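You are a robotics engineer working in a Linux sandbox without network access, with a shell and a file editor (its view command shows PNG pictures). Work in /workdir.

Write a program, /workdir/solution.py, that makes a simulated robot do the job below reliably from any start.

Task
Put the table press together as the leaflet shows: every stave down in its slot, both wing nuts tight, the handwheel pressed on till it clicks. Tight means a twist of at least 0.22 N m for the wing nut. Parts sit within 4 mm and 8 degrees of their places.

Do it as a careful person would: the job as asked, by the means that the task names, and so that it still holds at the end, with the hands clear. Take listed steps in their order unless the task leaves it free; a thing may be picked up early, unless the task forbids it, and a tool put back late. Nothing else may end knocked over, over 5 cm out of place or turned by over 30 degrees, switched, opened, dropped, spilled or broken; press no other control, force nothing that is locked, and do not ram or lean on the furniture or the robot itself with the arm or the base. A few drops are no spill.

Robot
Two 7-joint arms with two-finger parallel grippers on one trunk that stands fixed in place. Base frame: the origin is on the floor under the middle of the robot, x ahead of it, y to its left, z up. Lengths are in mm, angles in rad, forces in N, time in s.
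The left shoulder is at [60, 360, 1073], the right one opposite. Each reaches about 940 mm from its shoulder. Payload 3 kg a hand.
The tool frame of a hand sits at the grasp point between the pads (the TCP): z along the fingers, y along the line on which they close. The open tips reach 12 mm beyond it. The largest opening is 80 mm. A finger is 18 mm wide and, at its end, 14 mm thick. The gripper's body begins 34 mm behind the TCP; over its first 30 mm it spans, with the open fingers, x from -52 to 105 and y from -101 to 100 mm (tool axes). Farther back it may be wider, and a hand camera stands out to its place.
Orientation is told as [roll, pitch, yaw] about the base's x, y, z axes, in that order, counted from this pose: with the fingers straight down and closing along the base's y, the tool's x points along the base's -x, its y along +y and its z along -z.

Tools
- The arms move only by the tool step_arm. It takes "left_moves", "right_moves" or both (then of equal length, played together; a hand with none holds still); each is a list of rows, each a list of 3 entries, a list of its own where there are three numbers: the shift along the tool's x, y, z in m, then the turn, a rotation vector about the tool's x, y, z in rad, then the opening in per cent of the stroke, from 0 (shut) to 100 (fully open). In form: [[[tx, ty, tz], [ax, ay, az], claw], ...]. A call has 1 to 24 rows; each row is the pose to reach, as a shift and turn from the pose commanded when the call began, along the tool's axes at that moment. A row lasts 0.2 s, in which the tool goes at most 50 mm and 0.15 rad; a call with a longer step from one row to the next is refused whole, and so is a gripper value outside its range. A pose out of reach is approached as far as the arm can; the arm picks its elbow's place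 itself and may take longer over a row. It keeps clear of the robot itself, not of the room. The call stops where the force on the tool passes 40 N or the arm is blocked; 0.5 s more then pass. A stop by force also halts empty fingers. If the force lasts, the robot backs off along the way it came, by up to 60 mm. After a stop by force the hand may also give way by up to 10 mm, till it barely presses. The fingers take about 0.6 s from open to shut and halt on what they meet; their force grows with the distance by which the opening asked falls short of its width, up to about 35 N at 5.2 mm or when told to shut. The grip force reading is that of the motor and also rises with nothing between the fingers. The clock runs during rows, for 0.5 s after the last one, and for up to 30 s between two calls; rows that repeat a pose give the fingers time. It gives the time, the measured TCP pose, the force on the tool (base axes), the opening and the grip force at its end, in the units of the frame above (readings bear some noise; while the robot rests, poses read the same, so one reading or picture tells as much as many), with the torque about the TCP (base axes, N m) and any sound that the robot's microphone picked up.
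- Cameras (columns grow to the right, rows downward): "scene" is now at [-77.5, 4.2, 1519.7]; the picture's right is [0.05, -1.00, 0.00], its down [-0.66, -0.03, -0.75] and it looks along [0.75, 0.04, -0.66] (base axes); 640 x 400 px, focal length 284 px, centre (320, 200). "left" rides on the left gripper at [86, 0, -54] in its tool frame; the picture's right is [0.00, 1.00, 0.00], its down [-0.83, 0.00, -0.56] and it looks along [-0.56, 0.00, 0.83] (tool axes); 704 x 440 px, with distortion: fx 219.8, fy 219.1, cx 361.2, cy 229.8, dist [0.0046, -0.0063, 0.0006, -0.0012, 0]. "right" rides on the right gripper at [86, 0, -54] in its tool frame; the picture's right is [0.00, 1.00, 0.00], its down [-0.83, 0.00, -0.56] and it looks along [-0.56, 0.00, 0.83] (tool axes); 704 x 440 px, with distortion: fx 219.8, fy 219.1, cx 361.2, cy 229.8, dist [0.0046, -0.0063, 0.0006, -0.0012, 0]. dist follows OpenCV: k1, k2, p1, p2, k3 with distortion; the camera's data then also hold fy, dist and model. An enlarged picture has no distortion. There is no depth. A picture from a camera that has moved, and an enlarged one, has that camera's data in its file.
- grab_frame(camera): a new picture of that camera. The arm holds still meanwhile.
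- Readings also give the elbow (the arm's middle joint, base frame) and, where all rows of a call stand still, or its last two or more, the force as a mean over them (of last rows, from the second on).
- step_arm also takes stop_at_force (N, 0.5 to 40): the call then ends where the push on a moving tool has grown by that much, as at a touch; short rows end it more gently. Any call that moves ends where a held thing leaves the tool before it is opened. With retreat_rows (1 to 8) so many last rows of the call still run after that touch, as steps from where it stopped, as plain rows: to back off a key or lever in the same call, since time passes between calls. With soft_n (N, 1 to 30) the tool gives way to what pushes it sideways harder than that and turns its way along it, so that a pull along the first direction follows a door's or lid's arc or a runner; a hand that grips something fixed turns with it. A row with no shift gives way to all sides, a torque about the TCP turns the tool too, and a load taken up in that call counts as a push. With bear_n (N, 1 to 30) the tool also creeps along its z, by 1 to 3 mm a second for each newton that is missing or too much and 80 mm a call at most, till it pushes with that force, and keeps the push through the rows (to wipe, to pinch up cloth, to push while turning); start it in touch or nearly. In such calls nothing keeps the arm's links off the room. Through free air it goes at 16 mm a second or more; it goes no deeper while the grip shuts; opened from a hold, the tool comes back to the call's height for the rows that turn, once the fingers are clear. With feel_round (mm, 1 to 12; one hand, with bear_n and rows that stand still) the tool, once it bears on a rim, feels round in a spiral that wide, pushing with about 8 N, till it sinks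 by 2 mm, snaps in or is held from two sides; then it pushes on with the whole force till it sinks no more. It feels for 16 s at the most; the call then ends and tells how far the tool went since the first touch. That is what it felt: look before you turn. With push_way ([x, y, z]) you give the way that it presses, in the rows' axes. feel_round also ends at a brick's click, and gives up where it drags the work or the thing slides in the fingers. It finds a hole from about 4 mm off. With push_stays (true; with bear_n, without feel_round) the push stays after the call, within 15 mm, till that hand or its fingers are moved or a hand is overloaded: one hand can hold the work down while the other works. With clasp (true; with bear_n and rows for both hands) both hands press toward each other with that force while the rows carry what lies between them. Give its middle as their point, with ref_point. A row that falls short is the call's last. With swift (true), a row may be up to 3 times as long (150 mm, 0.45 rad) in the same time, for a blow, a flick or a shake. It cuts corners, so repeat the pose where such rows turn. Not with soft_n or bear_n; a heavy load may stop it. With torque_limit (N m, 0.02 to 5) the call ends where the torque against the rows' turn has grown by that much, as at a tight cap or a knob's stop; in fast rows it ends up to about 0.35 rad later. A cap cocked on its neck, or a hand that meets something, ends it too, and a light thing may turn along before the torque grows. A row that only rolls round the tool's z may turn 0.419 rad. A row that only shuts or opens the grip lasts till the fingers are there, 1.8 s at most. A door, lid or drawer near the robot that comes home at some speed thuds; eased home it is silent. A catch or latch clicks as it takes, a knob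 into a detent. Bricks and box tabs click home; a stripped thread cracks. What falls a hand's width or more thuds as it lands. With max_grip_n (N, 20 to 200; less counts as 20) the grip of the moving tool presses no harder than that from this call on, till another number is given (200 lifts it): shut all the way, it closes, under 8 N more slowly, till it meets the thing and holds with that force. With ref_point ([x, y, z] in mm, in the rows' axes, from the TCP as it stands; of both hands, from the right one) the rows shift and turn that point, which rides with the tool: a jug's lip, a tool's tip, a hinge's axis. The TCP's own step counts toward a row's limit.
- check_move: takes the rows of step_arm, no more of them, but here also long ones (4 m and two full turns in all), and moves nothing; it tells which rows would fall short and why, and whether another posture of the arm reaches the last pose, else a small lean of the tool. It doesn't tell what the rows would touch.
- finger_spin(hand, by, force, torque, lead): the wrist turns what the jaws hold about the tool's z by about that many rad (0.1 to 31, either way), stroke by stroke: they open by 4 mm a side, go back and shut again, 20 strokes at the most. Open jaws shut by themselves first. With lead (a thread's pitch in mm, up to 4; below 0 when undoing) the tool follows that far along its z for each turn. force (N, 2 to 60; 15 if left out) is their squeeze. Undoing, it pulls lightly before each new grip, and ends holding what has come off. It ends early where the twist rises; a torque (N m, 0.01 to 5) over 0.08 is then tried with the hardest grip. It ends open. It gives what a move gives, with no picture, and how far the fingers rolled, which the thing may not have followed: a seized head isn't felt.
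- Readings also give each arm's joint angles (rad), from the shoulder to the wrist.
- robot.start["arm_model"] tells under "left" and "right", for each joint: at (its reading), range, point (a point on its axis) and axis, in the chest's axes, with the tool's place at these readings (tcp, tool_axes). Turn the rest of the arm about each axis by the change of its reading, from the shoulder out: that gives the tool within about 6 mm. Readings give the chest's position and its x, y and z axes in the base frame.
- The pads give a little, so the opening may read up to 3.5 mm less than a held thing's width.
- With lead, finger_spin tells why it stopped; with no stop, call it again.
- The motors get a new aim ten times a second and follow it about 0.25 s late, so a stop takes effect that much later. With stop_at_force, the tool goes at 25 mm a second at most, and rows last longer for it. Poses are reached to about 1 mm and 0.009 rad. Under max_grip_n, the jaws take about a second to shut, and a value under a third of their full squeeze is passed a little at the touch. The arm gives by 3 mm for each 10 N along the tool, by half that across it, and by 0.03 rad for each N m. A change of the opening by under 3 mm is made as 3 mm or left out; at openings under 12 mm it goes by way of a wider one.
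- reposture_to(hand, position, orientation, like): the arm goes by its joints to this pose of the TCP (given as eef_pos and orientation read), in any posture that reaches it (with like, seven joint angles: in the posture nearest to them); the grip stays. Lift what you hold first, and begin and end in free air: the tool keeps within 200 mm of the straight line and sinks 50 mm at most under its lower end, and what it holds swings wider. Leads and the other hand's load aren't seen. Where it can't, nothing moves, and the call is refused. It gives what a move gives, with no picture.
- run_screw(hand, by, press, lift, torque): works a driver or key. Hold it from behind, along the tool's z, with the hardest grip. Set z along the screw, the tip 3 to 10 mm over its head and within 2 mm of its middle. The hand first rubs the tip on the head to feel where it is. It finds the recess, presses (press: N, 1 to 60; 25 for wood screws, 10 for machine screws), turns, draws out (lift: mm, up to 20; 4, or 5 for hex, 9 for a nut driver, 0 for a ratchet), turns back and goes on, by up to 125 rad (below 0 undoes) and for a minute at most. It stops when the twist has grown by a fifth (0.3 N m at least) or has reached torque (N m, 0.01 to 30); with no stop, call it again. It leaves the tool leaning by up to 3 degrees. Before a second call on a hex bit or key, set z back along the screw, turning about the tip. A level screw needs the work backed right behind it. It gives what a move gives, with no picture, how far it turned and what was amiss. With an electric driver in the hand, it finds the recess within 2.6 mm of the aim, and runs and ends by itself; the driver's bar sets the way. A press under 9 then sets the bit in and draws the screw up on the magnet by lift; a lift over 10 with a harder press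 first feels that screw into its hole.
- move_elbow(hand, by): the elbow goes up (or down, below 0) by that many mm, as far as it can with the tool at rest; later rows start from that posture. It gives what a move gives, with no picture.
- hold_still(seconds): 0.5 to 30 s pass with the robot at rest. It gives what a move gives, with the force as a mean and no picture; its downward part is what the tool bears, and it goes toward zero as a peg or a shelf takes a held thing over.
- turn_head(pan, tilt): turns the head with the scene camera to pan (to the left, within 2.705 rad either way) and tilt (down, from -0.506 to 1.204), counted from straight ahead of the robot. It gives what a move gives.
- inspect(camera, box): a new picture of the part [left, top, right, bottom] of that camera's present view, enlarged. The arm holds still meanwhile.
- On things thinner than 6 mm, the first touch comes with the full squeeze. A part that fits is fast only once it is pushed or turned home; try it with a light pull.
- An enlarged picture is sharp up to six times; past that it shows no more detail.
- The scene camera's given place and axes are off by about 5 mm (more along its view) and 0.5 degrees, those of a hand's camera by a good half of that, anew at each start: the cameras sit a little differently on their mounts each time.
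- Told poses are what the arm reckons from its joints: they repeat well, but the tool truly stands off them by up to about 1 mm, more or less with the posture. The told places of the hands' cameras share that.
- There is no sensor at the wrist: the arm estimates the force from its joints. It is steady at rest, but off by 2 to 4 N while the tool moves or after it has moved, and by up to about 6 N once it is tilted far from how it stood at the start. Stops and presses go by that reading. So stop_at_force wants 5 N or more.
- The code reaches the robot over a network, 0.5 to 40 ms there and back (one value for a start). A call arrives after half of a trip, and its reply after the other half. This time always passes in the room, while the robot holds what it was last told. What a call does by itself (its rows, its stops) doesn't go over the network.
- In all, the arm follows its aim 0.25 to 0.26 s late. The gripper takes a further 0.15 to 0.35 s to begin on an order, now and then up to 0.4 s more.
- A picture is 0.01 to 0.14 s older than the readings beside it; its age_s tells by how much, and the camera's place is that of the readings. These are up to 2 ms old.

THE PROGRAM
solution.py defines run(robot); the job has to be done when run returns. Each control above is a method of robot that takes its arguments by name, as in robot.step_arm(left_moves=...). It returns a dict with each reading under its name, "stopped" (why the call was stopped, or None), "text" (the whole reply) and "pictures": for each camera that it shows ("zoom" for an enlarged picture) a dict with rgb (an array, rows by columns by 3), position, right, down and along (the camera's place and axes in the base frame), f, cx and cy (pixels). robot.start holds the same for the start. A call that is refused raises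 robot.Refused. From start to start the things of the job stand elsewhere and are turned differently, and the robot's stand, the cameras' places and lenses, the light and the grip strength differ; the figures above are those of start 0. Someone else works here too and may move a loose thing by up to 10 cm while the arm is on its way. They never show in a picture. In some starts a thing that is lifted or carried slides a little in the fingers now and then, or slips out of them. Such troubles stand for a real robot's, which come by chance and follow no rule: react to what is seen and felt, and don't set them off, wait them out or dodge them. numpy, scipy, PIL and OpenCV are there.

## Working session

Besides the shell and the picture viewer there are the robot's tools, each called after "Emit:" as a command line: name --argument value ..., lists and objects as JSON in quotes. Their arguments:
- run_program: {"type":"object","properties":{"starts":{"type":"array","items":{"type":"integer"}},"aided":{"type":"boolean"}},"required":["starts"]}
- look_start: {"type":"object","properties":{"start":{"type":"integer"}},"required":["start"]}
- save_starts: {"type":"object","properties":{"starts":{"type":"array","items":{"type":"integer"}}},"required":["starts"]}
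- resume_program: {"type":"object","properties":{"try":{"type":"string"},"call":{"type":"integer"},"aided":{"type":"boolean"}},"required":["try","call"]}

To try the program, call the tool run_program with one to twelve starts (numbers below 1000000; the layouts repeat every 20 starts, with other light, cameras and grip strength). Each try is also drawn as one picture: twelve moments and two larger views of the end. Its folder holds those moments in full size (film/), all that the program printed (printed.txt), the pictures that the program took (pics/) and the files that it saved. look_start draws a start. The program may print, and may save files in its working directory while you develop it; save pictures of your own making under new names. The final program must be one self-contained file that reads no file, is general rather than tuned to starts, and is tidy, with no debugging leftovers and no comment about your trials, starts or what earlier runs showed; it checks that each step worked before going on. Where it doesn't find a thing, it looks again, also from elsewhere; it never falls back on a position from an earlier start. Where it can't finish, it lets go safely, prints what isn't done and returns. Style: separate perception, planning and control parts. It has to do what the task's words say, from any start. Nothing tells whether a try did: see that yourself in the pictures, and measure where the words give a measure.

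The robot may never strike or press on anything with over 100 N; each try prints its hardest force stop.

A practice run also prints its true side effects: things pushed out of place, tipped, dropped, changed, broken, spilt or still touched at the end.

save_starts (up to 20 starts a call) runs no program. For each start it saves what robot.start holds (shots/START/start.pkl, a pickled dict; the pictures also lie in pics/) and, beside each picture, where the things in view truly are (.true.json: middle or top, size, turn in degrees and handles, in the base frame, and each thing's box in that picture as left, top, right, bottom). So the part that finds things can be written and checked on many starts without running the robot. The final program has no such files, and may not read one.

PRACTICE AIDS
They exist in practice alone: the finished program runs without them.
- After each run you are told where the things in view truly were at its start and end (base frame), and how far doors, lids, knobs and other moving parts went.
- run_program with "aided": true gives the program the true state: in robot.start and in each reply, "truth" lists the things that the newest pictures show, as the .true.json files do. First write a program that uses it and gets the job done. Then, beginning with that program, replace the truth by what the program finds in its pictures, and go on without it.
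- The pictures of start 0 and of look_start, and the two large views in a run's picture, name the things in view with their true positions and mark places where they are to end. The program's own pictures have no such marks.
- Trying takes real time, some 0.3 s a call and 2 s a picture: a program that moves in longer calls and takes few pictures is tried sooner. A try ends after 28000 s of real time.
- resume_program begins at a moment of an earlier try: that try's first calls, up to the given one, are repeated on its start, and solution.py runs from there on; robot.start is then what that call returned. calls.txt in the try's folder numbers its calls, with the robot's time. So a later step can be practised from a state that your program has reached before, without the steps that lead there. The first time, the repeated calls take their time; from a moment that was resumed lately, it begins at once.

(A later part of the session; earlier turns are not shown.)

```bash
cd /workdir; cat src/c_planning.py
```

```text
# =============================================================================
# Planning: what an arm can reach, and what it would hit
# =============================================================================

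SHOULDERS = {"left": np.array([60.0, 360.0, 1073.0]), "right": np.array([60.0, -360.0, 1073.0])}
ARM_LENGTH, HAND_LENGTH, WRIST_OFFSET = 719.3, 207.0, 88.0
ROLL_MIDDLE = {"left": -45 * DEG, "right": 45 * DEG}
ROLL_RANGE = 164 * DEG
TRAVEL_HEIGHT = TABLE + 125
EASY = 46.0


def wrist_of(side, tool):
    """The middle of the wrist, and the direction from the hand's axis to it."""
    axis = tool[:3, 2]
    flange = tool[:3, 3] - HAND_LENGTH * axis
    home = (SHOULDERS[side] - flange) * (1, 1, 0)
    inward = unit(home - (home @ axis) * axis)
    return flange + WRIST_OFFSET * inward, inward


def roll_of(side, tool):
    """The angle of the arm's last joint, counted from the middle of its range."""
    inward = wrist_of(side, tool)[1]
    return wrap(math.atan2(inward @ tool[:3, 1], inward @ tool[:3, 0]) - ROLL_MIDDLE[side])


def reach_left(side, tool, nearest=300):
    """How many mm the arm could still stretch at this pose; below 0 if it can't take the pose."""
    stretch = np.linalg.norm(wrist_of(side, tool)[0] - SHOULDERS[side])
    return min(ARM_LENGTH - stretch, stretch - nearest, (ROLL_RANGE - abs(roll_of(side, tool))) / DEG - 8)


def between(side, start, end, shares):
    """Poses on the way between two, turning the way round that the last joint allows."""
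    def parts(tool):
        swing = Rotation.align_vectors([tool[:3, 2]], [-UP])[0]
        yaw = yaw_of(swing.inv().as_matrix() @ tool[:3, :3] @ FINGERS_DOWN)
        out = tool[:3, 3] - HAND_LENGTH * tool[:3, 2] - SHOULDERS[side]
        likely = math.atan2(out[1], out[0]) + ROLL_MIDDLE[side] + roll_of(side, tool)
        return np.r_[tool[:3, 3], swing.as_rotvec(), likely + wrap(yaw - likely)]

    first, last = parts(start), parts(end)
    mixed = first + np.outer(shares, last - first)
    turns = Rotation.from_rotvec(mixed[:, 3:6]) * Rotation.from_rotvec(np.outer(mixed[:, 6], UP))
    return [pose(p, r @ FINGERS_DOWN) for p, r in zip(mixed[:, :3], turns.as_matrix())]


def sampled(side, corners, shift, angle):
    """Poses along a way through these corners, at most a shift and an angle apart."""
    poses = []
    for start, end in zip(corners, corners[1:]):
        probe = between(side, start, end, np.linspace(0, 1, 5))
        turned = 4 * max(angle_between(a, b) for a, b in zip(probe, probe[1:]))
        count = math.ceil(max(gap_between(start, end) / shift, turned / angle, 1e-6))
        poses += between(side, start, end, np.arange(1, count + 1) / count)
    return poses


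@dataclass
class Load:
    """A part in a hand: its pose in the tool's frame, the fingers' width on it, and the opening that frees it."""
    thing: Thing
    grip: np.ndarray
    width: float
    opening: float


def lowest_point(tool, opening, load):
    bodies = [(tool, hand_shape(round(opening)))] + ([(tool @ load.grip, load.thing.shape)] if load else [])
    return min(carry(at, shape.balls[:, :3])[:, 2].min() for at, shape in bodies)


class Room:
    """The things that a hand has to keep clear of."""

    def __init__(self, things):
        self.balls = np.vstack([thing.balls() for thing in things])
        self.front = things[0].place[0] + TABLE_FRONT

    def gap_to(self, shape, at):
        """The least distance from a part at this pose to a thing (40 at most)."""
        local = carry(inverse(at), self.balls[:, :3])
        near = np.linalg.norm(local, axis=1) < 170
        return min(40.0, (shape.distance(local[near]) - self.balls[near, 3]).min()) if near.any() else 40.0

    def lets_rise(self, shape, at):
        """Whether a part can be lifted straight up from this pose."""
        least = min(1.5, self.gap_to(shape, at) - 2)
        return all(self.gap_to(shape, raised(at, height)) > least for height in (12, 24, 36, 48))

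    def clearance(self, side, tool, opening, load=None):
        """The least distance from the hand, its wrist and its load to a thing or the table (40 at most)."""
        points, radii = self.balls[:, :3], self.balls[:, 3]
        local = carry(inverse(tool), points)
        near = (np.abs(local - (25, 0, -120)) < (125, 150, 175)).all(1)
        gaps = [40.0, lowest_point(tool, opening, load) - TABLE + 3]
        if near.any():
            gaps.append((hand_shape(round(opening)).distance(local[near]) - radii[near]).min())
        wrist, inward = wrist_of(side, tool)
        high = points[:, 2] > wrist[2] - 130
        if high.any():
            across = 70 * np.cross(tool[:3, 2], inward)
            home = unit(SHOULDERS[side] - wrist)
            centres = wrist + np.array([-across, 0 * across, across, 70 * home, 140 * home])
            gaps.append((cdist(centres, points[high]) - radii[high]).min() - 54)
        if load:
            gaps.append(self.gap_to(load.thing.shape, tool @ load.grip))
        return min(gaps)

    def routes(self, side, start, end, opening, load=None):
        """Free ways from one pose to another, as lists of corners; the short ones come first."""
        wanted = [min(22.0, self.clearance(side, p, opening, load) - 1.5) for p in (start, end)]
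        least_reach = min(4.0, reach_left(side, start) - 1, reach_left(side, end) - 1)

        def free(corners):
            poses = sampled(side, [start, *corners], 18, 0.1)
            if any(reach_left(side, p, 240) < least_reach for p in poses):
                return False
            for p in poses[len(poses) // 2:] + poses[:len(poses) // 2]:
                away = [max(gap_between(p, q) + 100 * angle_between(p, q) - 50, 0) for q in (start, end)]
                if self.clearance(side, p, opening, load) < min(22.0, *(w + 0.1 * a for w, a in zip(wanted, away))):
                    return False
            return True

        def homeward(tool, by):
            return shifted(tool, by * unit((SHOULDERS[side] - tool[:3, 3]) * (1, 0.5, 0)))

        def overhangs(corners):
            return bool(load) and min(p[0, 3] for p in corners) < min(self.front + 40, start[0, 3], end[0, 3]) - 1

        lacks = [max(TRAVEL_HEIGHT - lowest_point(p, opening, load), 0) for p in (start, end)]
        if (max(lacks) < 5 or np.linalg.norm((end - start)[:2, 3]) < 70) and free([end]):
            yield [end]
        top, ways = max(start[2, 3] + lacks[0], end[2, 3] + lacks[1]), []
        for rise, back in sorted(product((0, 40, 85, 140), (0, 50, 120, 200)), key=sum):
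            first, last = (raised(p, top + rise - p[2, 3]) for p in (start, end))
            ways.append([first, homeward(between(side, first, last, [0.5])[0], back), last, end])
            if back:
                ways += [[homeward(first, back), homeward(last, back), end],
                         [first, homeward(first, back), homeward(last, back), last, end],
                         [first, shifted(first, (-back, 0, 0)), shifted(last, (-back, 0, 0)), last, end]]
        yield from filter(free, sorted(ways, key=overhangs))

    def cost(self, side, poses, opening, care=1):
        """The cost of passing through these poses: it grows as reach or clearance get scarce."""
        reach = min(reach_left(side, p) for p in poses)
        if reach < 1 + 5 * care:
            return math.inf
        gap = 40.0
        for p in poses:
            gap = min(gap, self.clearance(side, p, opening))
            if gap < 2 * care:
                return math.inf
        return 30 / max(gap - 1, 0.5) + 40 / reach


def column(tool, height):
    return [raised(tool, h) for h in (0, height, 12, *np.arange(30, height - 10, 25))]


def spun(at, count):
    """The poses in which a part with this many like sides looks the same."""
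    return [at @ upright(yaw=k * 2 * math.pi / count) for k in range(count)]


def look_pose(target, distance, yaw, elevation):
    """The tool's pose in which its camera looks at the target, downward by the elevation."""
    tool = tool_pose((0, 0, 0), yaw, math.asin(CAMERA_IN_TOOL[2, 2]) - elevation)
    camera = tool @ CAMERA_IN_TOOL
    return shifted(tool, target - distance * camera[:3, 2] - camera[:3, 3])


def vantage(room, side, target, distance, yaw, elevation):
    """The pose nearest to such a look that the arm reaches with room to spare, if there is one."""
    for lower, back in sorted(product(range(7), range(5)), key=sum):
        tool = look_pose(target, distance, yaw * (1 - back / 5), elevation - lower * 5 * DEG)
        if reach_left(side, tool) > 12 and room.clearance(side, tool, 80) > 25:
            return tool
    return None


def backed_off(room, side, tool, opening):
    """A pose a little behind this one, from which the hand's camera sees what lies below it."""
    least = min(room.clearance(side, tool, opening) - 1, 15)
    for back in (65, 45, 25):
        poses = [tool @ upright(z=-back * share) for share in (1, 0.66, 0.33)]
        if all(room.clearance(side, p, opening) >= least and reach_left(side, p) > 5 for p in poses):
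            return poses[0]
    return tool


@dataclass
class Grip:
    """A way to hold a part: the tool's pose in the part's frame, and the opening to approach with."""
    tool: np.ndarray
    opening: float
    width: float
    cost: float = 0.0


def tilts(most, step=5):
    return np.arange(-most, most + 1, step) * DEG


def over_tip(tip_height, tilt):
    """The TCP's height at which the lowest corner of the fingertips has this height."""
    return tip_height + 12 * math.cos(tilt) + 9 * abs(math.sin(tilt))


def axial_grips(tip_height, sink, most, opening, width):
    """Grips across a round part; when tilted, the fingertips' lower corner sinks by up to so much."""
    return [Grip(tool_pose((-back * math.sin(t), 0, over_tip(tip_height - sink * abs(math.sin(t)), t)), 0, t),
                 opening, width, abs(t) / DEG / 5 + back / 2)
            for t in tilts(most) for back in (0, 7) if abs(t) > 32 * DEG or not back]


GRIPS = {
    STAVE: [Grip(tool_pose((-back * math.sin(t), 0, height), 0, t), 19, 9, abs(t) / DEG / 8 + back / 8 + cost)
            for t in tilts(60) for back in (0, 4) if abs(t) > 30 * DEG or not back
            for height, cost in ((85, 0), (94, 3))],
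    PLATE: axial_grips(12.5, 0, 55, 32, 18),
    HOOP: [Grip(tool_pose((0, 72.5, over_tip(19.5, t)), flip, t), 17, 6.5, abs(t) / DEG / 3)
           for t in tilts(35) for flip in (0, math.pi)],
    HEAD: [Grip(tool_pose((0, 0, 88), yaw * DEG, t), 34, 14, abs(t) / DEG / 6 + 4 * math.sin(yaw * DEG) ** 2)
           for t in tilts(50) for yaw in range(0, 180, 15)],
    WASHER: axial_grips(-3, 5, 40, 38, 26) + [replace(g, cost=2 * g.cost + 8) for g in axial_grips(0.4, 0, 35, 38, 26)],
    NUT: axial_grips(2.5, 4, 35, 30, 18),
    WHEEL: axial_grips(13, 0, 45, 38, 26),
}
DRAGGING_GRIPS = {
    HEAD: [Grip(pose((0, y, 34), turn("y", roll)) @ tool_pose((0, 0, 0), 90 * DEG, t) @ upright(z=-2),
                46, 32 if roll else 28, abs(t) / DEG / 6 + 6 * abs(roll))
           for y in (-105, -80, 80, 105) for roll in (0, 30 * DEG, -30 * DEG) for t in tilts(50, 10)],
}
# Where a toppled part can be pinched: a frame whose y is the line of closing, the width there, and a cost.
PINCHES = {
    STAVE: [(upright(z=z, yaw=yaw * DEG), width, (88 - z) / 8) for z in (88, 70, 50) for yaw, width in ((0, 9), (90, 25))],
    PLATE: [(upright(z=20), 18, 0)],
    HOOP: [(upright(0, 72.5, 27, yaw * DEG), 6.5, 0) for yaw in (0, 180)],
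    HEAD: [(upright(z=88, yaw=yaw * DEG), 14, 0) for yaw in (0, 90)],
    WASHER: [(upright(z=2), 26, 0)],
    NUT: [(upright(z=8), 18, 0), (upright(z=15, yaw=90 * DEG), 46, 2)],
    WHEEL: [(upright(z=21), 26, 0)],
}


@dataclass
class Goal:
    """The pose in which a part is let go, and the one in which it then comes to rest.

    It comes straight down from the height drop, may meet an edge from the height entry on,
    and is in once it is no higher than slack.  A leaning stave has a slot's mouth.
    """
    at: np.ndarray
    rest: np.ndarray
    drop: float = 40.0
    entry: float = 0.0
    slack: float = 3.0
    cost: float = 0.0
    mouth: np.ndarray = None
    lean: float = 0.0

    def moved(self, change):
        return replace(self, at=change @ self.at, mouth=change @ self.mouth if self.lean else None)


def stave_goals(seat, depth):
    """Upright and home; or, for more reach, leaning with only its foot in the slot."""
    mouth = raised(seat, depth)
    goals = [Goal(at, seat, 120, depth, 4) for at in spun(seat, 2)]
    for lean in np.outer((-1, 1), np.arange(9, 28, 3) * DEG).ravel():
        leaning = mouth @ pose((0, 0, -3), turn("x", -lean))
        goals += [Goal(at, seat, 100, 5, 2.3, 4 + abs(lean) / DEG / 3, mouth, lean) for at in spun(leaning, 2)]
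    return goals


def goals_for(shape, seat):
    """The ways to put a part into its seat in the press."""
    if shape is STAVE:
        return stave_goals(seat, RING_TOP - SLOT_FLOOR)
    above, drop, entry, slack = {
        PLATE: (0, 60, RING_TOP - PLATE_FLOOR, 3.5), HOOP: (0, 60, HOOP_LEDGE, 3.5),
        HEAD: (0, 60, STUD_TOP - POST_SHOULDER, 3), WASHER: (5, 40, 10, 5),
        NUT: (THREAD_LENGTH, 30, 6, 4.2), WHEEL: (0, 45, WHEEL_SOCKET, WHEEL_SOCKET - 4)}[shape]
    return [Goal(raised(at, above), at, drop, entry, slack) for at in spun(seat, 2 if shape is HEAD else ROUND)]


def nudge_pose(room, side, tool, goal, care=1):
    """The pose and opening in which loosened fingers have stood a leaning stave upright in its slot."""
    local = inverse(goal.mouth) @ tool
    way, best = math.copysign(1, goal.lean), (None, 0, math.inf)
    for more in np.arange(0, 31, 3) * DEG:
        slant = abs(goal.lean) + more
        opening = 9 * math.cos(slant) + 24 * math.sin(slant) + 4.5
        rotation = turn("x", -way * more) @ local[:3, :3]
        tips = np.array([[x, math.copysign(opening / 2, way * rotation[1, 1]), 12] for x in (-9, 9)]) @ rotation.T
        tip = tips[tips[:, 2].argmin()]
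        result = goal.mouth @ pose((local[0, 3], way * 4.5 - tip[1], 71 - tip[2]), rotation)
        cost = room.cost(side, column(result, 40) + between(side, tool, result, [0.5]), opening, care)
        if cost + more / DEG / 4 < best[2]:
            best = result, opening, cost + more / DEG / 4
        if best[2] < 6 + more / DEG / 4:
            break
    return best


def cheapest(options, cost_of, floor_of, ceiling=math.inf):
    """The option of least cost, and that cost; floor_of gives a quick lower bound."""
    best = None, math.inf
    for option in sorted(options, key=floor_of):
        if floor_of(option) >= min(best[1], ceiling):
            break
        cost = cost_of(option)
        if cost < best[1]:
            best = option, cost
    return best


def best_goal(room, side, grip, goals, ceiling=math.inf):
    """The goal that an arm reaches best with a part in this grip, and its cost."""
    def cost_of(goal):
        tool = goal.at @ grip.tool
        if tool[2, 2] > -0.4 or goal.lean and (abs(grip.tool[1, 1]) < 0.9 or grip.tool[2, 3] < 78):
            return math.inf
        cost = goal.cost + room.cost(side, column(tool, goal.drop), grip.opening)
        return cost + nudge_pose(room, side, tool, goal)[2] if goal.lean and cost < math.inf else cost

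    return cheapest(goals, cost_of, lambda goal: goal.cost + 1.5, ceiling)


@dataclass
class Transfer:
    """How one arm takes a part, from one of its like poses, to a goal: through the air or along the table."""
    side: str
    thing: Thing
    start: np.ndarray
    grip: Grip
    goal: Goal
    goals: list
    cost: float
    dragged: bool = False


def others(things, *these):
    return [thing for thing in things if thing not in these]


def lift_of(thing):
    return 115.0 if thing.shape is STAVE else 45.0


def like_poses(thing, at):
    return spun(at, ROUND if thing.shape is WHEEL else thing.shape.symmetry)


def plan_transfer(things, sources, goals, ceiling=math.inf):
    """The best part, arm and grip for one of the goals; sources are like parts with their poses, by preference."""
    rooms = {thing: Room(others(things, thing)) for thing, _ in sources}
    starts = [(thing, start, 3.0 * rank) for rank, (thing, at) in enumerate(sources) for start in like_poses(thing, at)
              if thing.holder or rooms[thing].lets_rise(thing.shape, at)]
    part, best = sources[0][0], None
    room = rooms[part] if len(sources) == 1 else Room(things)
    for grip, side in product(sorted(GRIPS[part.shape], key=lambda g: g.cost), SHOULDERS):
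        if grip.cost + 2 >= ceiling:
            break
        reached = [start for start in starts if reach_left(side, start[1] @ grip.tool) >= 6]
        goal, placing = best_goal(room, side, grip, goals if reached else [], ceiling - grip.cost)
        if grip.cost + placing >= ceiling:
            continue

        def cost_of(start):
            tool = start[1] @ grip.tool
            rolling = abs(roll_of(side, tool) - roll_of(side, goal.at @ grip.tool))
            return start[2] + rolling / 2 + rooms[start[0]].cost(side, column(tool, lift_of(part)), grip.opening)

        start, taking = cheapest(reached, cost_of, lambda start: start[2] + 1.5, ceiling - grip.cost - placing)
        if grip.cost + placing + taking < ceiling:
            ceiling = grip.cost + placing + taking
            best = Transfer(side, *start[:2], grip, goal, goals, ceiling - start[2])
    return best


def empty_slots(things):
    rack = next(other for other in things if other.shape is RACK)
    seats = [rack.at @ place for place in RACK_PLACES]
    return [seat for seat in seats if all(gap_between(seat, other.at) > 20 for other in things if other.shape is STAVE)]


def free_spots(things, thing):
    """Places on the table where a part may stay for a while, the handiest first."""
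    base, room = things[0], Room(others(things, thing))
    probe = max(thing.shape, PLATE, key=lambda shape: shape.radius)
    spots = [level(base.at @ upright(x, y)) for x in np.arange(TABLE_FRONT + probe.radius + 12, 40, 20)
             for y in np.arange(-TABLE_SIDE / 2, TABLE_SIDE / 2, 20)]
    spots = [at for at in spots if min(room.gap_to(probe, raised(at, h)) for h in (0, 25)) > 18]
    spots.sort(key=lambda at: np.linalg.norm(at[:2, 3] - base.place[:2] + (170, 0)) - 4 * room.gap_to(probe, at))
    chosen = []
    for at in spots:
        if all(gap_between(at, other) > 60 for other in chosen):
            chosen.append(at)
    return chosen[:10]


def standing_places(things, thing):
    """Places where a part may stand for a while, each as a list of goals."""
    if thing.shape is STAVE:
        return [stave_goals(seat, RACK_TOP - RACK_FLOOR) for seat in empty_slots(things)]
    return [[Goal(at, at) for at in like_poses(thing, spot @ upright(yaw=yaw))] for spot in free_spots(things, thing)
            for yaw in ((0, 0.6, -0.6, math.pi / 2) if thing.shape.symmetry == 2 else (0,))]


def righting_goals(things, thing):
    """Goals that leave a part upright; on the table, it may be let go aslant and drop onto its foot."""
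    if thing.shape is STAVE:
        return sum(standing_places(things, thing), [])
    goals = []
    for (rank, spot), axis, slant in product(enumerate(free_spots(things, thing)[:5]),
                                             "xy" if thing.shape.symmetry == 2 else "y", tilts(36, 12)):
        aslant = thing.shape.lying(turn(axis, slant))
        goals += [Goal(at @ aslant, at, cost=2 * rank + abs(slant) / DEG / 3) for at in spun(spot, 12)]
    return goals


def plan_relay(things, thing, goals, ceiling):
    """The first of two transfers that bring a part to a goal by way of a free place."""
    for place in standing_places(things, thing):
        first = plan_transfer(things, [(thing, thing.at)], place, EASY)
        if first and plan_transfer(things, [(thing, place[0].at)], goals, ceiling):
            return first
    return None


def pinch_holds(room, thing, at):
    """The arms, grips and like poses by which a part can be pinched from above, however it lies.

    The costs bear a little chance, so that a second attempt isn't the same as the first.
    """
    alone, starts, holds = Room([Thing(thing.shape, at)]), like_poses(thing, at), []
    if thing.shape is STAVE:
        starts += like_poses(thing, at @ pose(2 * STAVE.centre, turn("x", math.pi)))
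    for start, (pinch, width, cost) in product(starts, PINCHES[thing.shape]):
        across = start[:3, :3] @ pinch[:3, 1]
        along = unit(np.cross(across, UP))
        frame = pose((start @ pinch)[:3, 3], np.c_[along, across, np.cross(along, across)])
        for side, tilt in product(SHOULDERS, tilts(45) if abs(across[2]) < 0.55 else ()):
            for depth, margin in product((8, 4, 2), (14, 7)):
                tool = frame @ tool_pose((0, 0, over_tip(-depth, tilt)), 0, tilt)
                taking = room.cost(side, column(tool, 45), width + margin)
                if taking < math.inf and min(alone.gap_to(hand_shape(round(width + margin)), p)
                                             for p in column(tool, 45)) > 1:
                    taking += cost + abs(tilt) / DEG / 8 + 12 * abs(across[2]) - depth / 2 + 4 * np.random.random()
                    holds.append((side, Grip(inverse(start) @ tool, width + margin, width, taking + 4), start))
                    break
    return holds


def plan_pinch(things, thing, at, choices):
    """The best transfer of a toppled part from this pose, to the first of these lists of goals that allows one."""
    room = Room(others(things, thing))
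    holds = pinch_holds(room, thing, at) if room.lets_rise(thing.shape, at) else []
    for goals in choices if holds else ():
        best, ceiling = None, math.inf
        for side, grip, start in sorted(holds, key=lambda hold: hold[1].cost):
            goal, cost = best_goal(room, side, grip, goals, ceiling - grip.cost)
            if grip.cost + cost < ceiling:
                ceiling = grip.cost + cost
                best = Transfer(side, thing, start, grip, goal, goals, ceiling)
        if best:
            return best
    return None


def plan_rescue(things, thing, goals):
    """The next transfer for a toppled part: to its goal, onto its foot, or to where it lies more handily."""
    righting = righting_goals(things, thing)
    best = plan_pinch(things, thing, thing.at, [goals, righting] if thing.shape.symmetry == ROUND else [righting])
    if best or thing.shape not in (STAVE, NUT):
        return best
    flat = [spot @ upright(yaw=yaw * DEG) @ thing.shape.lying(turn("x", 90 * DEG))
            for spot in free_spots(things, thing)[:5] for yaw in range(0, 360, 45)]
    handy = ([Goal(like, like) for like in like_poses(thing, at)]
             for at in flat if plan_pinch(things, thing, at, [righting]))
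    return plan_pinch(things, thing, thing.at, handy)


def plan_drag(things, thing, goals):
    """A straight pull along the table to where a part can be picked up."""
    def of_use(at):
        if thing.toppled:
            return room.lets_rise(thing.shape, at) and room.gap_to(thing.shape, at) > 12
        return plan_transfer(things, [(thing, at)], goals, EASY)

    room = Room(others(things, thing))
    least = min(4.0, room.gap_to(thing.shape, thing.at) - 1)
    grips = GRIPS[thing.shape] + DRAGGING_GRIPS.get(thing.shape, [])
    holds = pinch_holds(room, thing, thing.at) if thing.toppled else [
        (side, grip, start) for side, grip, start in product(SHOULDERS, grips, like_poses(thing, thing.at))
        if room.cost(side, column(start @ grip.tool, 45), grip.opening) < math.inf]
    for length, heading in product((40, 80, 120, 160) if holds else (), (180, 210, 150, 240, 120, 270, 90)):
        shifts = np.outer(np.linspace(0, length, length // 20 + 1), turn("z", heading * DEG)[:, 0])
        end = shifted(thing.at, shifts[-1])
        if (Thing(thing.shape, end).balls()[:, 0].min() < room.front + 15
                or min(room.gap_to(thing.shape, shifted(thing.at, s)) for s in shifts) < least or not of_use(end)):
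            continue

        def cost_of(hold):
            side, grip, start = hold
            poses = [shifted(start @ grip.tool, s) for s in shifts]
            return grip.cost + room.cost(side, poses + column(poses[-1], 45), grip.opening)

        hold, cost = cheapest(holds, cost_of, lambda hold: hold[1].cost + 1.5)
        if hold:
            side, grip, start = hold
            return Transfer(side, thing, start, grip, Goal(shifted(start, shifts[-1]), end), [], cost, dragged=True)
    return None


def plan_clearing(things, thing, goals):
    """A transfer that takes away a loose neighbour which keeps a part from being dragged out."""
    loose = [other for other in others(things, thing) if other.shape in GRIPS and not other.holder]
    for other in sorted(loose, key=lambda other: gap_between(other.at, thing.at))[:2]:
        drag = plan_drag(others(things, other), thing, goals)
        if drag:
            for place in standing_places(things + [Thing(thing.shape, drag.goal.rest)], other):
                first = plan_transfer(things, [(other, other.at)], place)
                if first:
                    return first
    return None


def plan_next(things, parts, goals):
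    """The next transfer on the way to bringing one of these like parts to one of the goals."""
    if parts[0].toppled:
        best = plan_rescue(things, parts[0], goals)
    else:
        best = plan_transfer(things, [(part, part.at) for part in parts], goals)
        for part in parts[:2] if not best or best.cost >= EASY else ():
            first = plan_relay(things, part, goals, min(EASY, best.cost - 8) if best else math.inf)
            if first:
                return first
    if best or parts[0].holder:
        return best
    return (plan_drag(things, parts[0], goals) or plan_clearing(things, parts[0], goals)
            or plan_pinch(things, parts[0], parts[0].at, [righting_goals(things, parts[0])]))


LEANS = [np.zeros(3)] + [angle * DEG * turn("z", heading * DEG)[:, 0]
                         for angle in range(5, 26, 5) for heading in range(0, 360, 30)]


def leaning(tip, lean, yaw):
    """The tool's pose with the middle between its fingertips at this point."""
    return pose(tip, Rotation.from_rotvec(lean).as_matrix() @ turn("z", yaw) @ FINGERS_DOWN) @ upright(z=-12)


def beside_hub(centre, lean, yaw, bearing):
    """Shut fingers that stand next to a wing nut's hub, at this bearing from it."""
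    along, across = abs(math.cos(bearing - yaw)), abs(math.sin(bearing - yaw))
    radii = np.linspace(10, 40, 151)
    gaps = np.hypot(np.maximum(radii * along - 9, 0), np.maximum(radii * across - 14, 0))
    return leaning(centre + radii[np.argmax(gaps >= 14)] * turn("z", bearing)[:, 0], lean, yaw)


def plan_posture(room, yaws, poses_of, opening):
    """The arm, lean and yaw in which the poses for them are the freest, with a way in from above."""
    def floor_of(option):
        return np.linalg.norm(option[1]) / DEG / 3 + 1

    def cost_of(option):
        poses = poses_of(*option[1:])
        return floor_of(option) - 1 + room.cost(option[0], poses + [raised(poses[0], 45)], opening)

    return cheapest(list(product(SHOULDERS, LEANS, yaws)), cost_of, floor_of)[0]
```

```bash
cd /workdir; cat src/d_control.py
```

```text
# =============================================================================
# Control: the arms, the grippers and the cameras
# =============================================================================

class Setback(Exception):
    """A step didn't go as planned."""


PARKS = {"left": tool_pose((420, 470, 1120), 0), "right": tool_pose((420, -470, 1120), 0)}
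READY = {"left": tool_pose((620, 430, 1100), 0), "right": tool_pose((620, -430, 1100), 0)}
USUAL_JOINTS = [0.0, 0.1, 0.0, 1.7, 0.0, 1.4, 0.0]
PECKS = 1.1 * np.array([
    [(0, 0), (1, 0), (-1, 0), (0, 1), (0, -1)],
    [(0, 0), (2, 0.7), (-2, -0.7), (2, -0.7), (-2, 0.7)],
    [(0, 2), (0, -2), (3.5, 0), (-3.5, 0), (0, 0)]])
CREEP, SLOW = 0.035, 0.1
FORK_OPENING, TWIST_WANTED = 23.0, 0.5


class Arm:
    """One arm with its gripper and its camera."""

    def __init__(self, body, side):
        self.body, self.side = body, side
        self.opening = 80.0
        self.mount = np.eye(4)
        self.load = None
        self.aim = self.tool

    def reading(self, name):
        return np.array(self.body.reply[f"{self.side}_{name}"])

    @property
    def tool(self):
        rotation = Rotation.from_euler("xyz", self.reading("orientation")).as_matrix() @ FINGERS_DOWN
        return pose(self.reading("eef_pos"), rotation)

    @property
    def width(self):
        return float(self.reading("gripper_width"))

    @property
    def holding(self):
        return bool(self.load) and abs(self.width - self.load.width) < 3

    @property
    def parked(self):
        return gap_between(self.aim, PARKS[self.side]) < 20

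    @property
    def contorted(self):
        joints = self.reading("joint angles")
        return abs(joints[0]) > 1.5 or abs(joints[2]) > 1.7

    def twist_about(self, point):
        """The torque on the tool about the upright line through this point, in N m."""
        lever = (self.tool[:3, 3] - point) / 1000
        return float((self.reading("torque") + np.cross(lever, self.reading("wrist_force")))[2])

    def look(self, points, things):
        if self.load:
            self.load.thing.at = self.tool @ self.load.grip
        picture = self.body.zoom(self.side, self.tool @ CAMERA_IN_TOOL, points)
        return View(picture, self.mount, things + [Thing(fingers_shape(round(self.width)), self.tool)])

    def rows(self, poses):
        rows, turned = [], np.zeros(3)
        for step in inverse(self.aim) @ np.array(poses):
            short = Rotation.from_matrix(step[:3, :3]).as_rotvec()
            turned = min((short, short - 2 * math.pi * unit(short)), key=lambda way: np.linalg.norm(way - turned))
            rows.append([(step[:3, 3] / 1000).tolist(), turned.tolist(), self.opening / 0.8])
        return {f"{self.side}_moves": rows}

    def play(self, poses, **options):
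        """Runs through the poses, a row each; gives the reason if it was stopped."""
        while poses:
            count = next((k for k, p in enumerate(poses[:24]) if k and angle_between(self.aim, p) > 2.6), 24)
            rows, poses = poses[:count], poses[count:]
            reply = self.body.call("step_arm", **self.rows(rows), **options)
            self.aim = self.tool if reply["stopped"] else rows[-1]
            if self.load and not self.holding:
                raise Setback(f"the {self.load.thing.shape.name} slipped out of the fingers")
            if reply["stopped"]:
                return reply["stopped"]
        return None

    def reaches(self, poses):
        poses = poses[::-math.ceil(len(poses) / 24)][::-1]
        return f"{self.side} hand would fall short" not in self.body.ask("check_move", **self.rows(poses))

    def glide(self, *corners, pace=1.0, **options):
        return self.play(sampled(self.side, [self.aim, *corners], 48 * pace, 0.14 * pace), **options)

    def move(self, *corners, pace=1.0, **options):
        """A glide that is to meet nothing; the reckoned aim is then drawn toward where the tool is read to be."""
        if self.glide(*corners, pace=pace, **options):
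            raise Setback(f"the {self.side} hand met something on its way")
        tool = self.tool
        far = gap_between(tool, self.aim) > 1.6 or angle_between(tool, self.aim) > 0.013
        self.aim = between(self.side, self.aim, tool, [1.0 if far else 0.2])[0]

    def follow_route(self, things, end):
        """Goes to a pose by a way that is free of the things; tells whether there was one."""
        room = Room(others(things, self.load.thing) if self.load else things)
        for corners in room.routes(self.side, self.aim, end, max(self.opening, self.width), self.load):
            if self.reaches(sampled(self.side, [self.aim, *corners], 48, 0.14)):
                self.move(*corners)
                return True
        return False

    def get_ready(self, things):
        """Takes the arm's usual posture, high over its own side of the table."""
        if self.parked or self.follow_route(things, READY[self.side]):
            self.body.call("reposture_to", hand=self.side, position=READY[self.side][:3, 3].tolist(),
                           orientation=[0, 0, 0], like=USUAL_JOINTS)
            self.aim = self.tool

    def travel(self, things, end):
        if self.parked:
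            self.get_ready(things)
        if not self.follow_route(things, end):
            self.get_ready(things)
            if not self.follow_route(things, end):
                raise Setback(f"the {self.side} hand finds no free way")

    def bring(self, point, target):
        """Shifts the tool so that a point of its frame comes as near to the target as the motors allow."""
        self.play([shifted(self.tool, target - carry(self.tool, point))] * 2)

    def set_opening(self, opening, **options):
        self.opening = float(np.clip(opening, 0, 80))
        self.play([self.aim], **options)

    def grasp(self, thing, tool, grip):
        """Comes down around a part and shuts the fingers on it."""
        if self.glide(tool, pace=SLOW, stop_at_force=12) and gap_between(self.tool, tool) > 3.5:
            raise Setback(f"the fingers met something beside the {thing.shape.name}")
        self.set_opening(0)
        if abs(self.width - grip.width + 0.6) > 2.5:
            self.set_opening(grip.opening)
            raise Setback(f"the fingers missed the {thing.shape.name}")
        self.load = Load(thing, inverse(grip.tool), self.width, grip.opening)

    def release(self, opening=None):
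        load, self.load = self.load, None
        load.thing.at = self.tool @ load.grip
        self.set_opening(opening or load.opening)

    def rise(self, height):
        """Goes straight up, as far as the arm can, gently at first."""
        self.glide(raised(self.aim, min(height, 15)), pace=0.2)
        self.glide(raised(self.aim, max(height - 15, 0)), pace=0.5)

    def sink(self, depth, force=8):
        """Creeps straight down until something pushes back; tells whether it did."""
        return bool(self.glide(raised(self.tool, -depth), pace=CREEP, stop_at_force=force))

    def wiggle(self, width):
        """Rocks the tool to and fro in all directions while it presses down lightly."""
        top = self.tool
        self.play([pose(top[:3, 3] + width * math.sin(k * math.pi / 4) * turn("z", k * math.pi / 12)[:, 0] - 2 * UP,
                        turn("z", 0.01 * width * math.sin(1.1 * k)) @ top[:3, :3]) for k in range(24)])

    def height_over(self, goal):
        return (self.tool @ self.load.grip - goal.at)[2, 3]

    def insert(self, goal, pecks):
        """Lowers the load into its goal; where it meets an edge, it tries again a little to the side."""
        home = goal.at @ inverse(self.load.grip)
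        across = unit(home[:3, 1] * (1, 1, 0))
        for peck in pecks:
            aside = peck @ (np.cross(across, UP), across) + (goal.entry + 3) * UP
            self.play([shifted(home, aside)] * 2)
            self.bring(self.load.grip[:3, 3], goal.at[:3, 3] + aside)
            self.sink(self.height_over(goal) + 7)
            if self.load.thing.shape is NUT and self.height_over(goal) > goal.slack / 2:
                self.play([self.aim] * 2, bear_n=8, feel_round=4, push_way=(-UP @ self.aim[:3, :3]).tolist())
                self.aim = self.tool
            for width in (1.0, 1.6, 2.2):
                if goal.slack < self.height_over(goal) < goal.entry - 4:
                    self.wiggle(width)
                    self.sink(self.height_over(goal) + 7)
            if self.height_over(goal) <= max(goal.slack, goal.entry / 2):
                return True
            self.glide(raised(self.aim, max(goal.entry - self.height_over(goal), 0) + 3), pace=SLOW)
        return False

    def press_till_click(self):
        clicks = self.body.clicks
        for force in (20, 28, 36):
            self.sink(30, force)
            if self.body.clicks > clicks:
                return True
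        return False

    def crank(self, poses):
        """Shut fingers go round a wing nut and push it along until it resists."""
        self.move(poses[0], pace=SLOW, stop_at_force=10)
        self.play(poses[1:], stop_at_force=10)
        self.move(raised(self.aim, 30), pace=0.3)

    def twist(self, poses, centre):
        """Open fingers turn both wings of a nut, step by step; tells whether the twist got high enough."""
        self.move(poses[0], pace=SLOW, stop_at_force=10)
        twists = [self.twist_about(centre)]
        for k in range(1, len(poses)):
            self.play([poses[k]] * 2)
            twists.append(self.twist_about(centre))
            spread = self.width - FORK_OPENING
            tight = spread > 4.2 or k > 5 and np.mean(twists[-2:]) - np.mean(twists[:4]) >= TWIST_WANTED
            if tight:
                break
        self.play(poses[max(k - 5, 0):k][::-1])
        self.move(raised(self.aim, 35), pace=0.3)
        return tight


class Body:
    """The robot, with its latest readings."""

    def __init__(self, robot):
        self.robot = robot
        self.reply = dict(robot.start)
        self.arms = {side: Arm(self, side) for side in SHOULDERS}
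        self.lenses = dict(robot.start["pictures"])
        self.scene_mount = np.eye(4)
        self.clicks = 0

    def ask(self, name, **arguments):
        try:
            return getattr(self.robot, name)(**arguments)
        except self.robot.Refused as refusal:
            raise Setback(f"{name} was refused ({refusal})") from refusal

    def call(self, name, **arguments):
        reply = self.ask(name, **arguments)
        self.reply.update(reply)
        self.clicks += bool(re.search("snap|click", str(reply.get("heard"))))
        return reply

    def use(self, side, things):
        """Gives that arm in a good posture, with the other one out of the way."""
        for arm in self.arms.values():
            if arm.side != side and not arm.parked:
                arm.travel(things, PARKS[arm.side])
        if side and self.arms[side].contorted:
            self.arms[side].get_ready(things)
        return self.arms.get(side)

    def look(self, points, things):
        picture = self.zoom("scene", camera_pose(self.lenses["scene"]), points)
        return View(picture, self.scene_mount, things)

    def zoom(self, camera, at, points):
        """An enlarged picture that shows these points, from a camera that stands at this pose."""
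        lens = self.lenses[camera]
        size = np.array(lens["rgb"].shape[1::-1], float)
        seen = carry(inverse(at), points)
        pixels = seen[:, :2] / np.maximum(seen[:, 2:], 20) * lens["f"] + (lens["cx"], lens["cy"])
        low, high = np.clip(pixels.min(0), 0, size), np.clip(pixels.max(0), 0, size)
        half = size / 2 * np.clip(((high - low) / size).max(), 1 / 6, 0.9)
        middle = np.clip((low + high) / 2, half, size - half)
        box = np.round(np.r_[middle - half, middle + half]).astype(int).tolist()
        return self.call("inspect", camera=camera, box=box)["pictures"]["zoom"]
```

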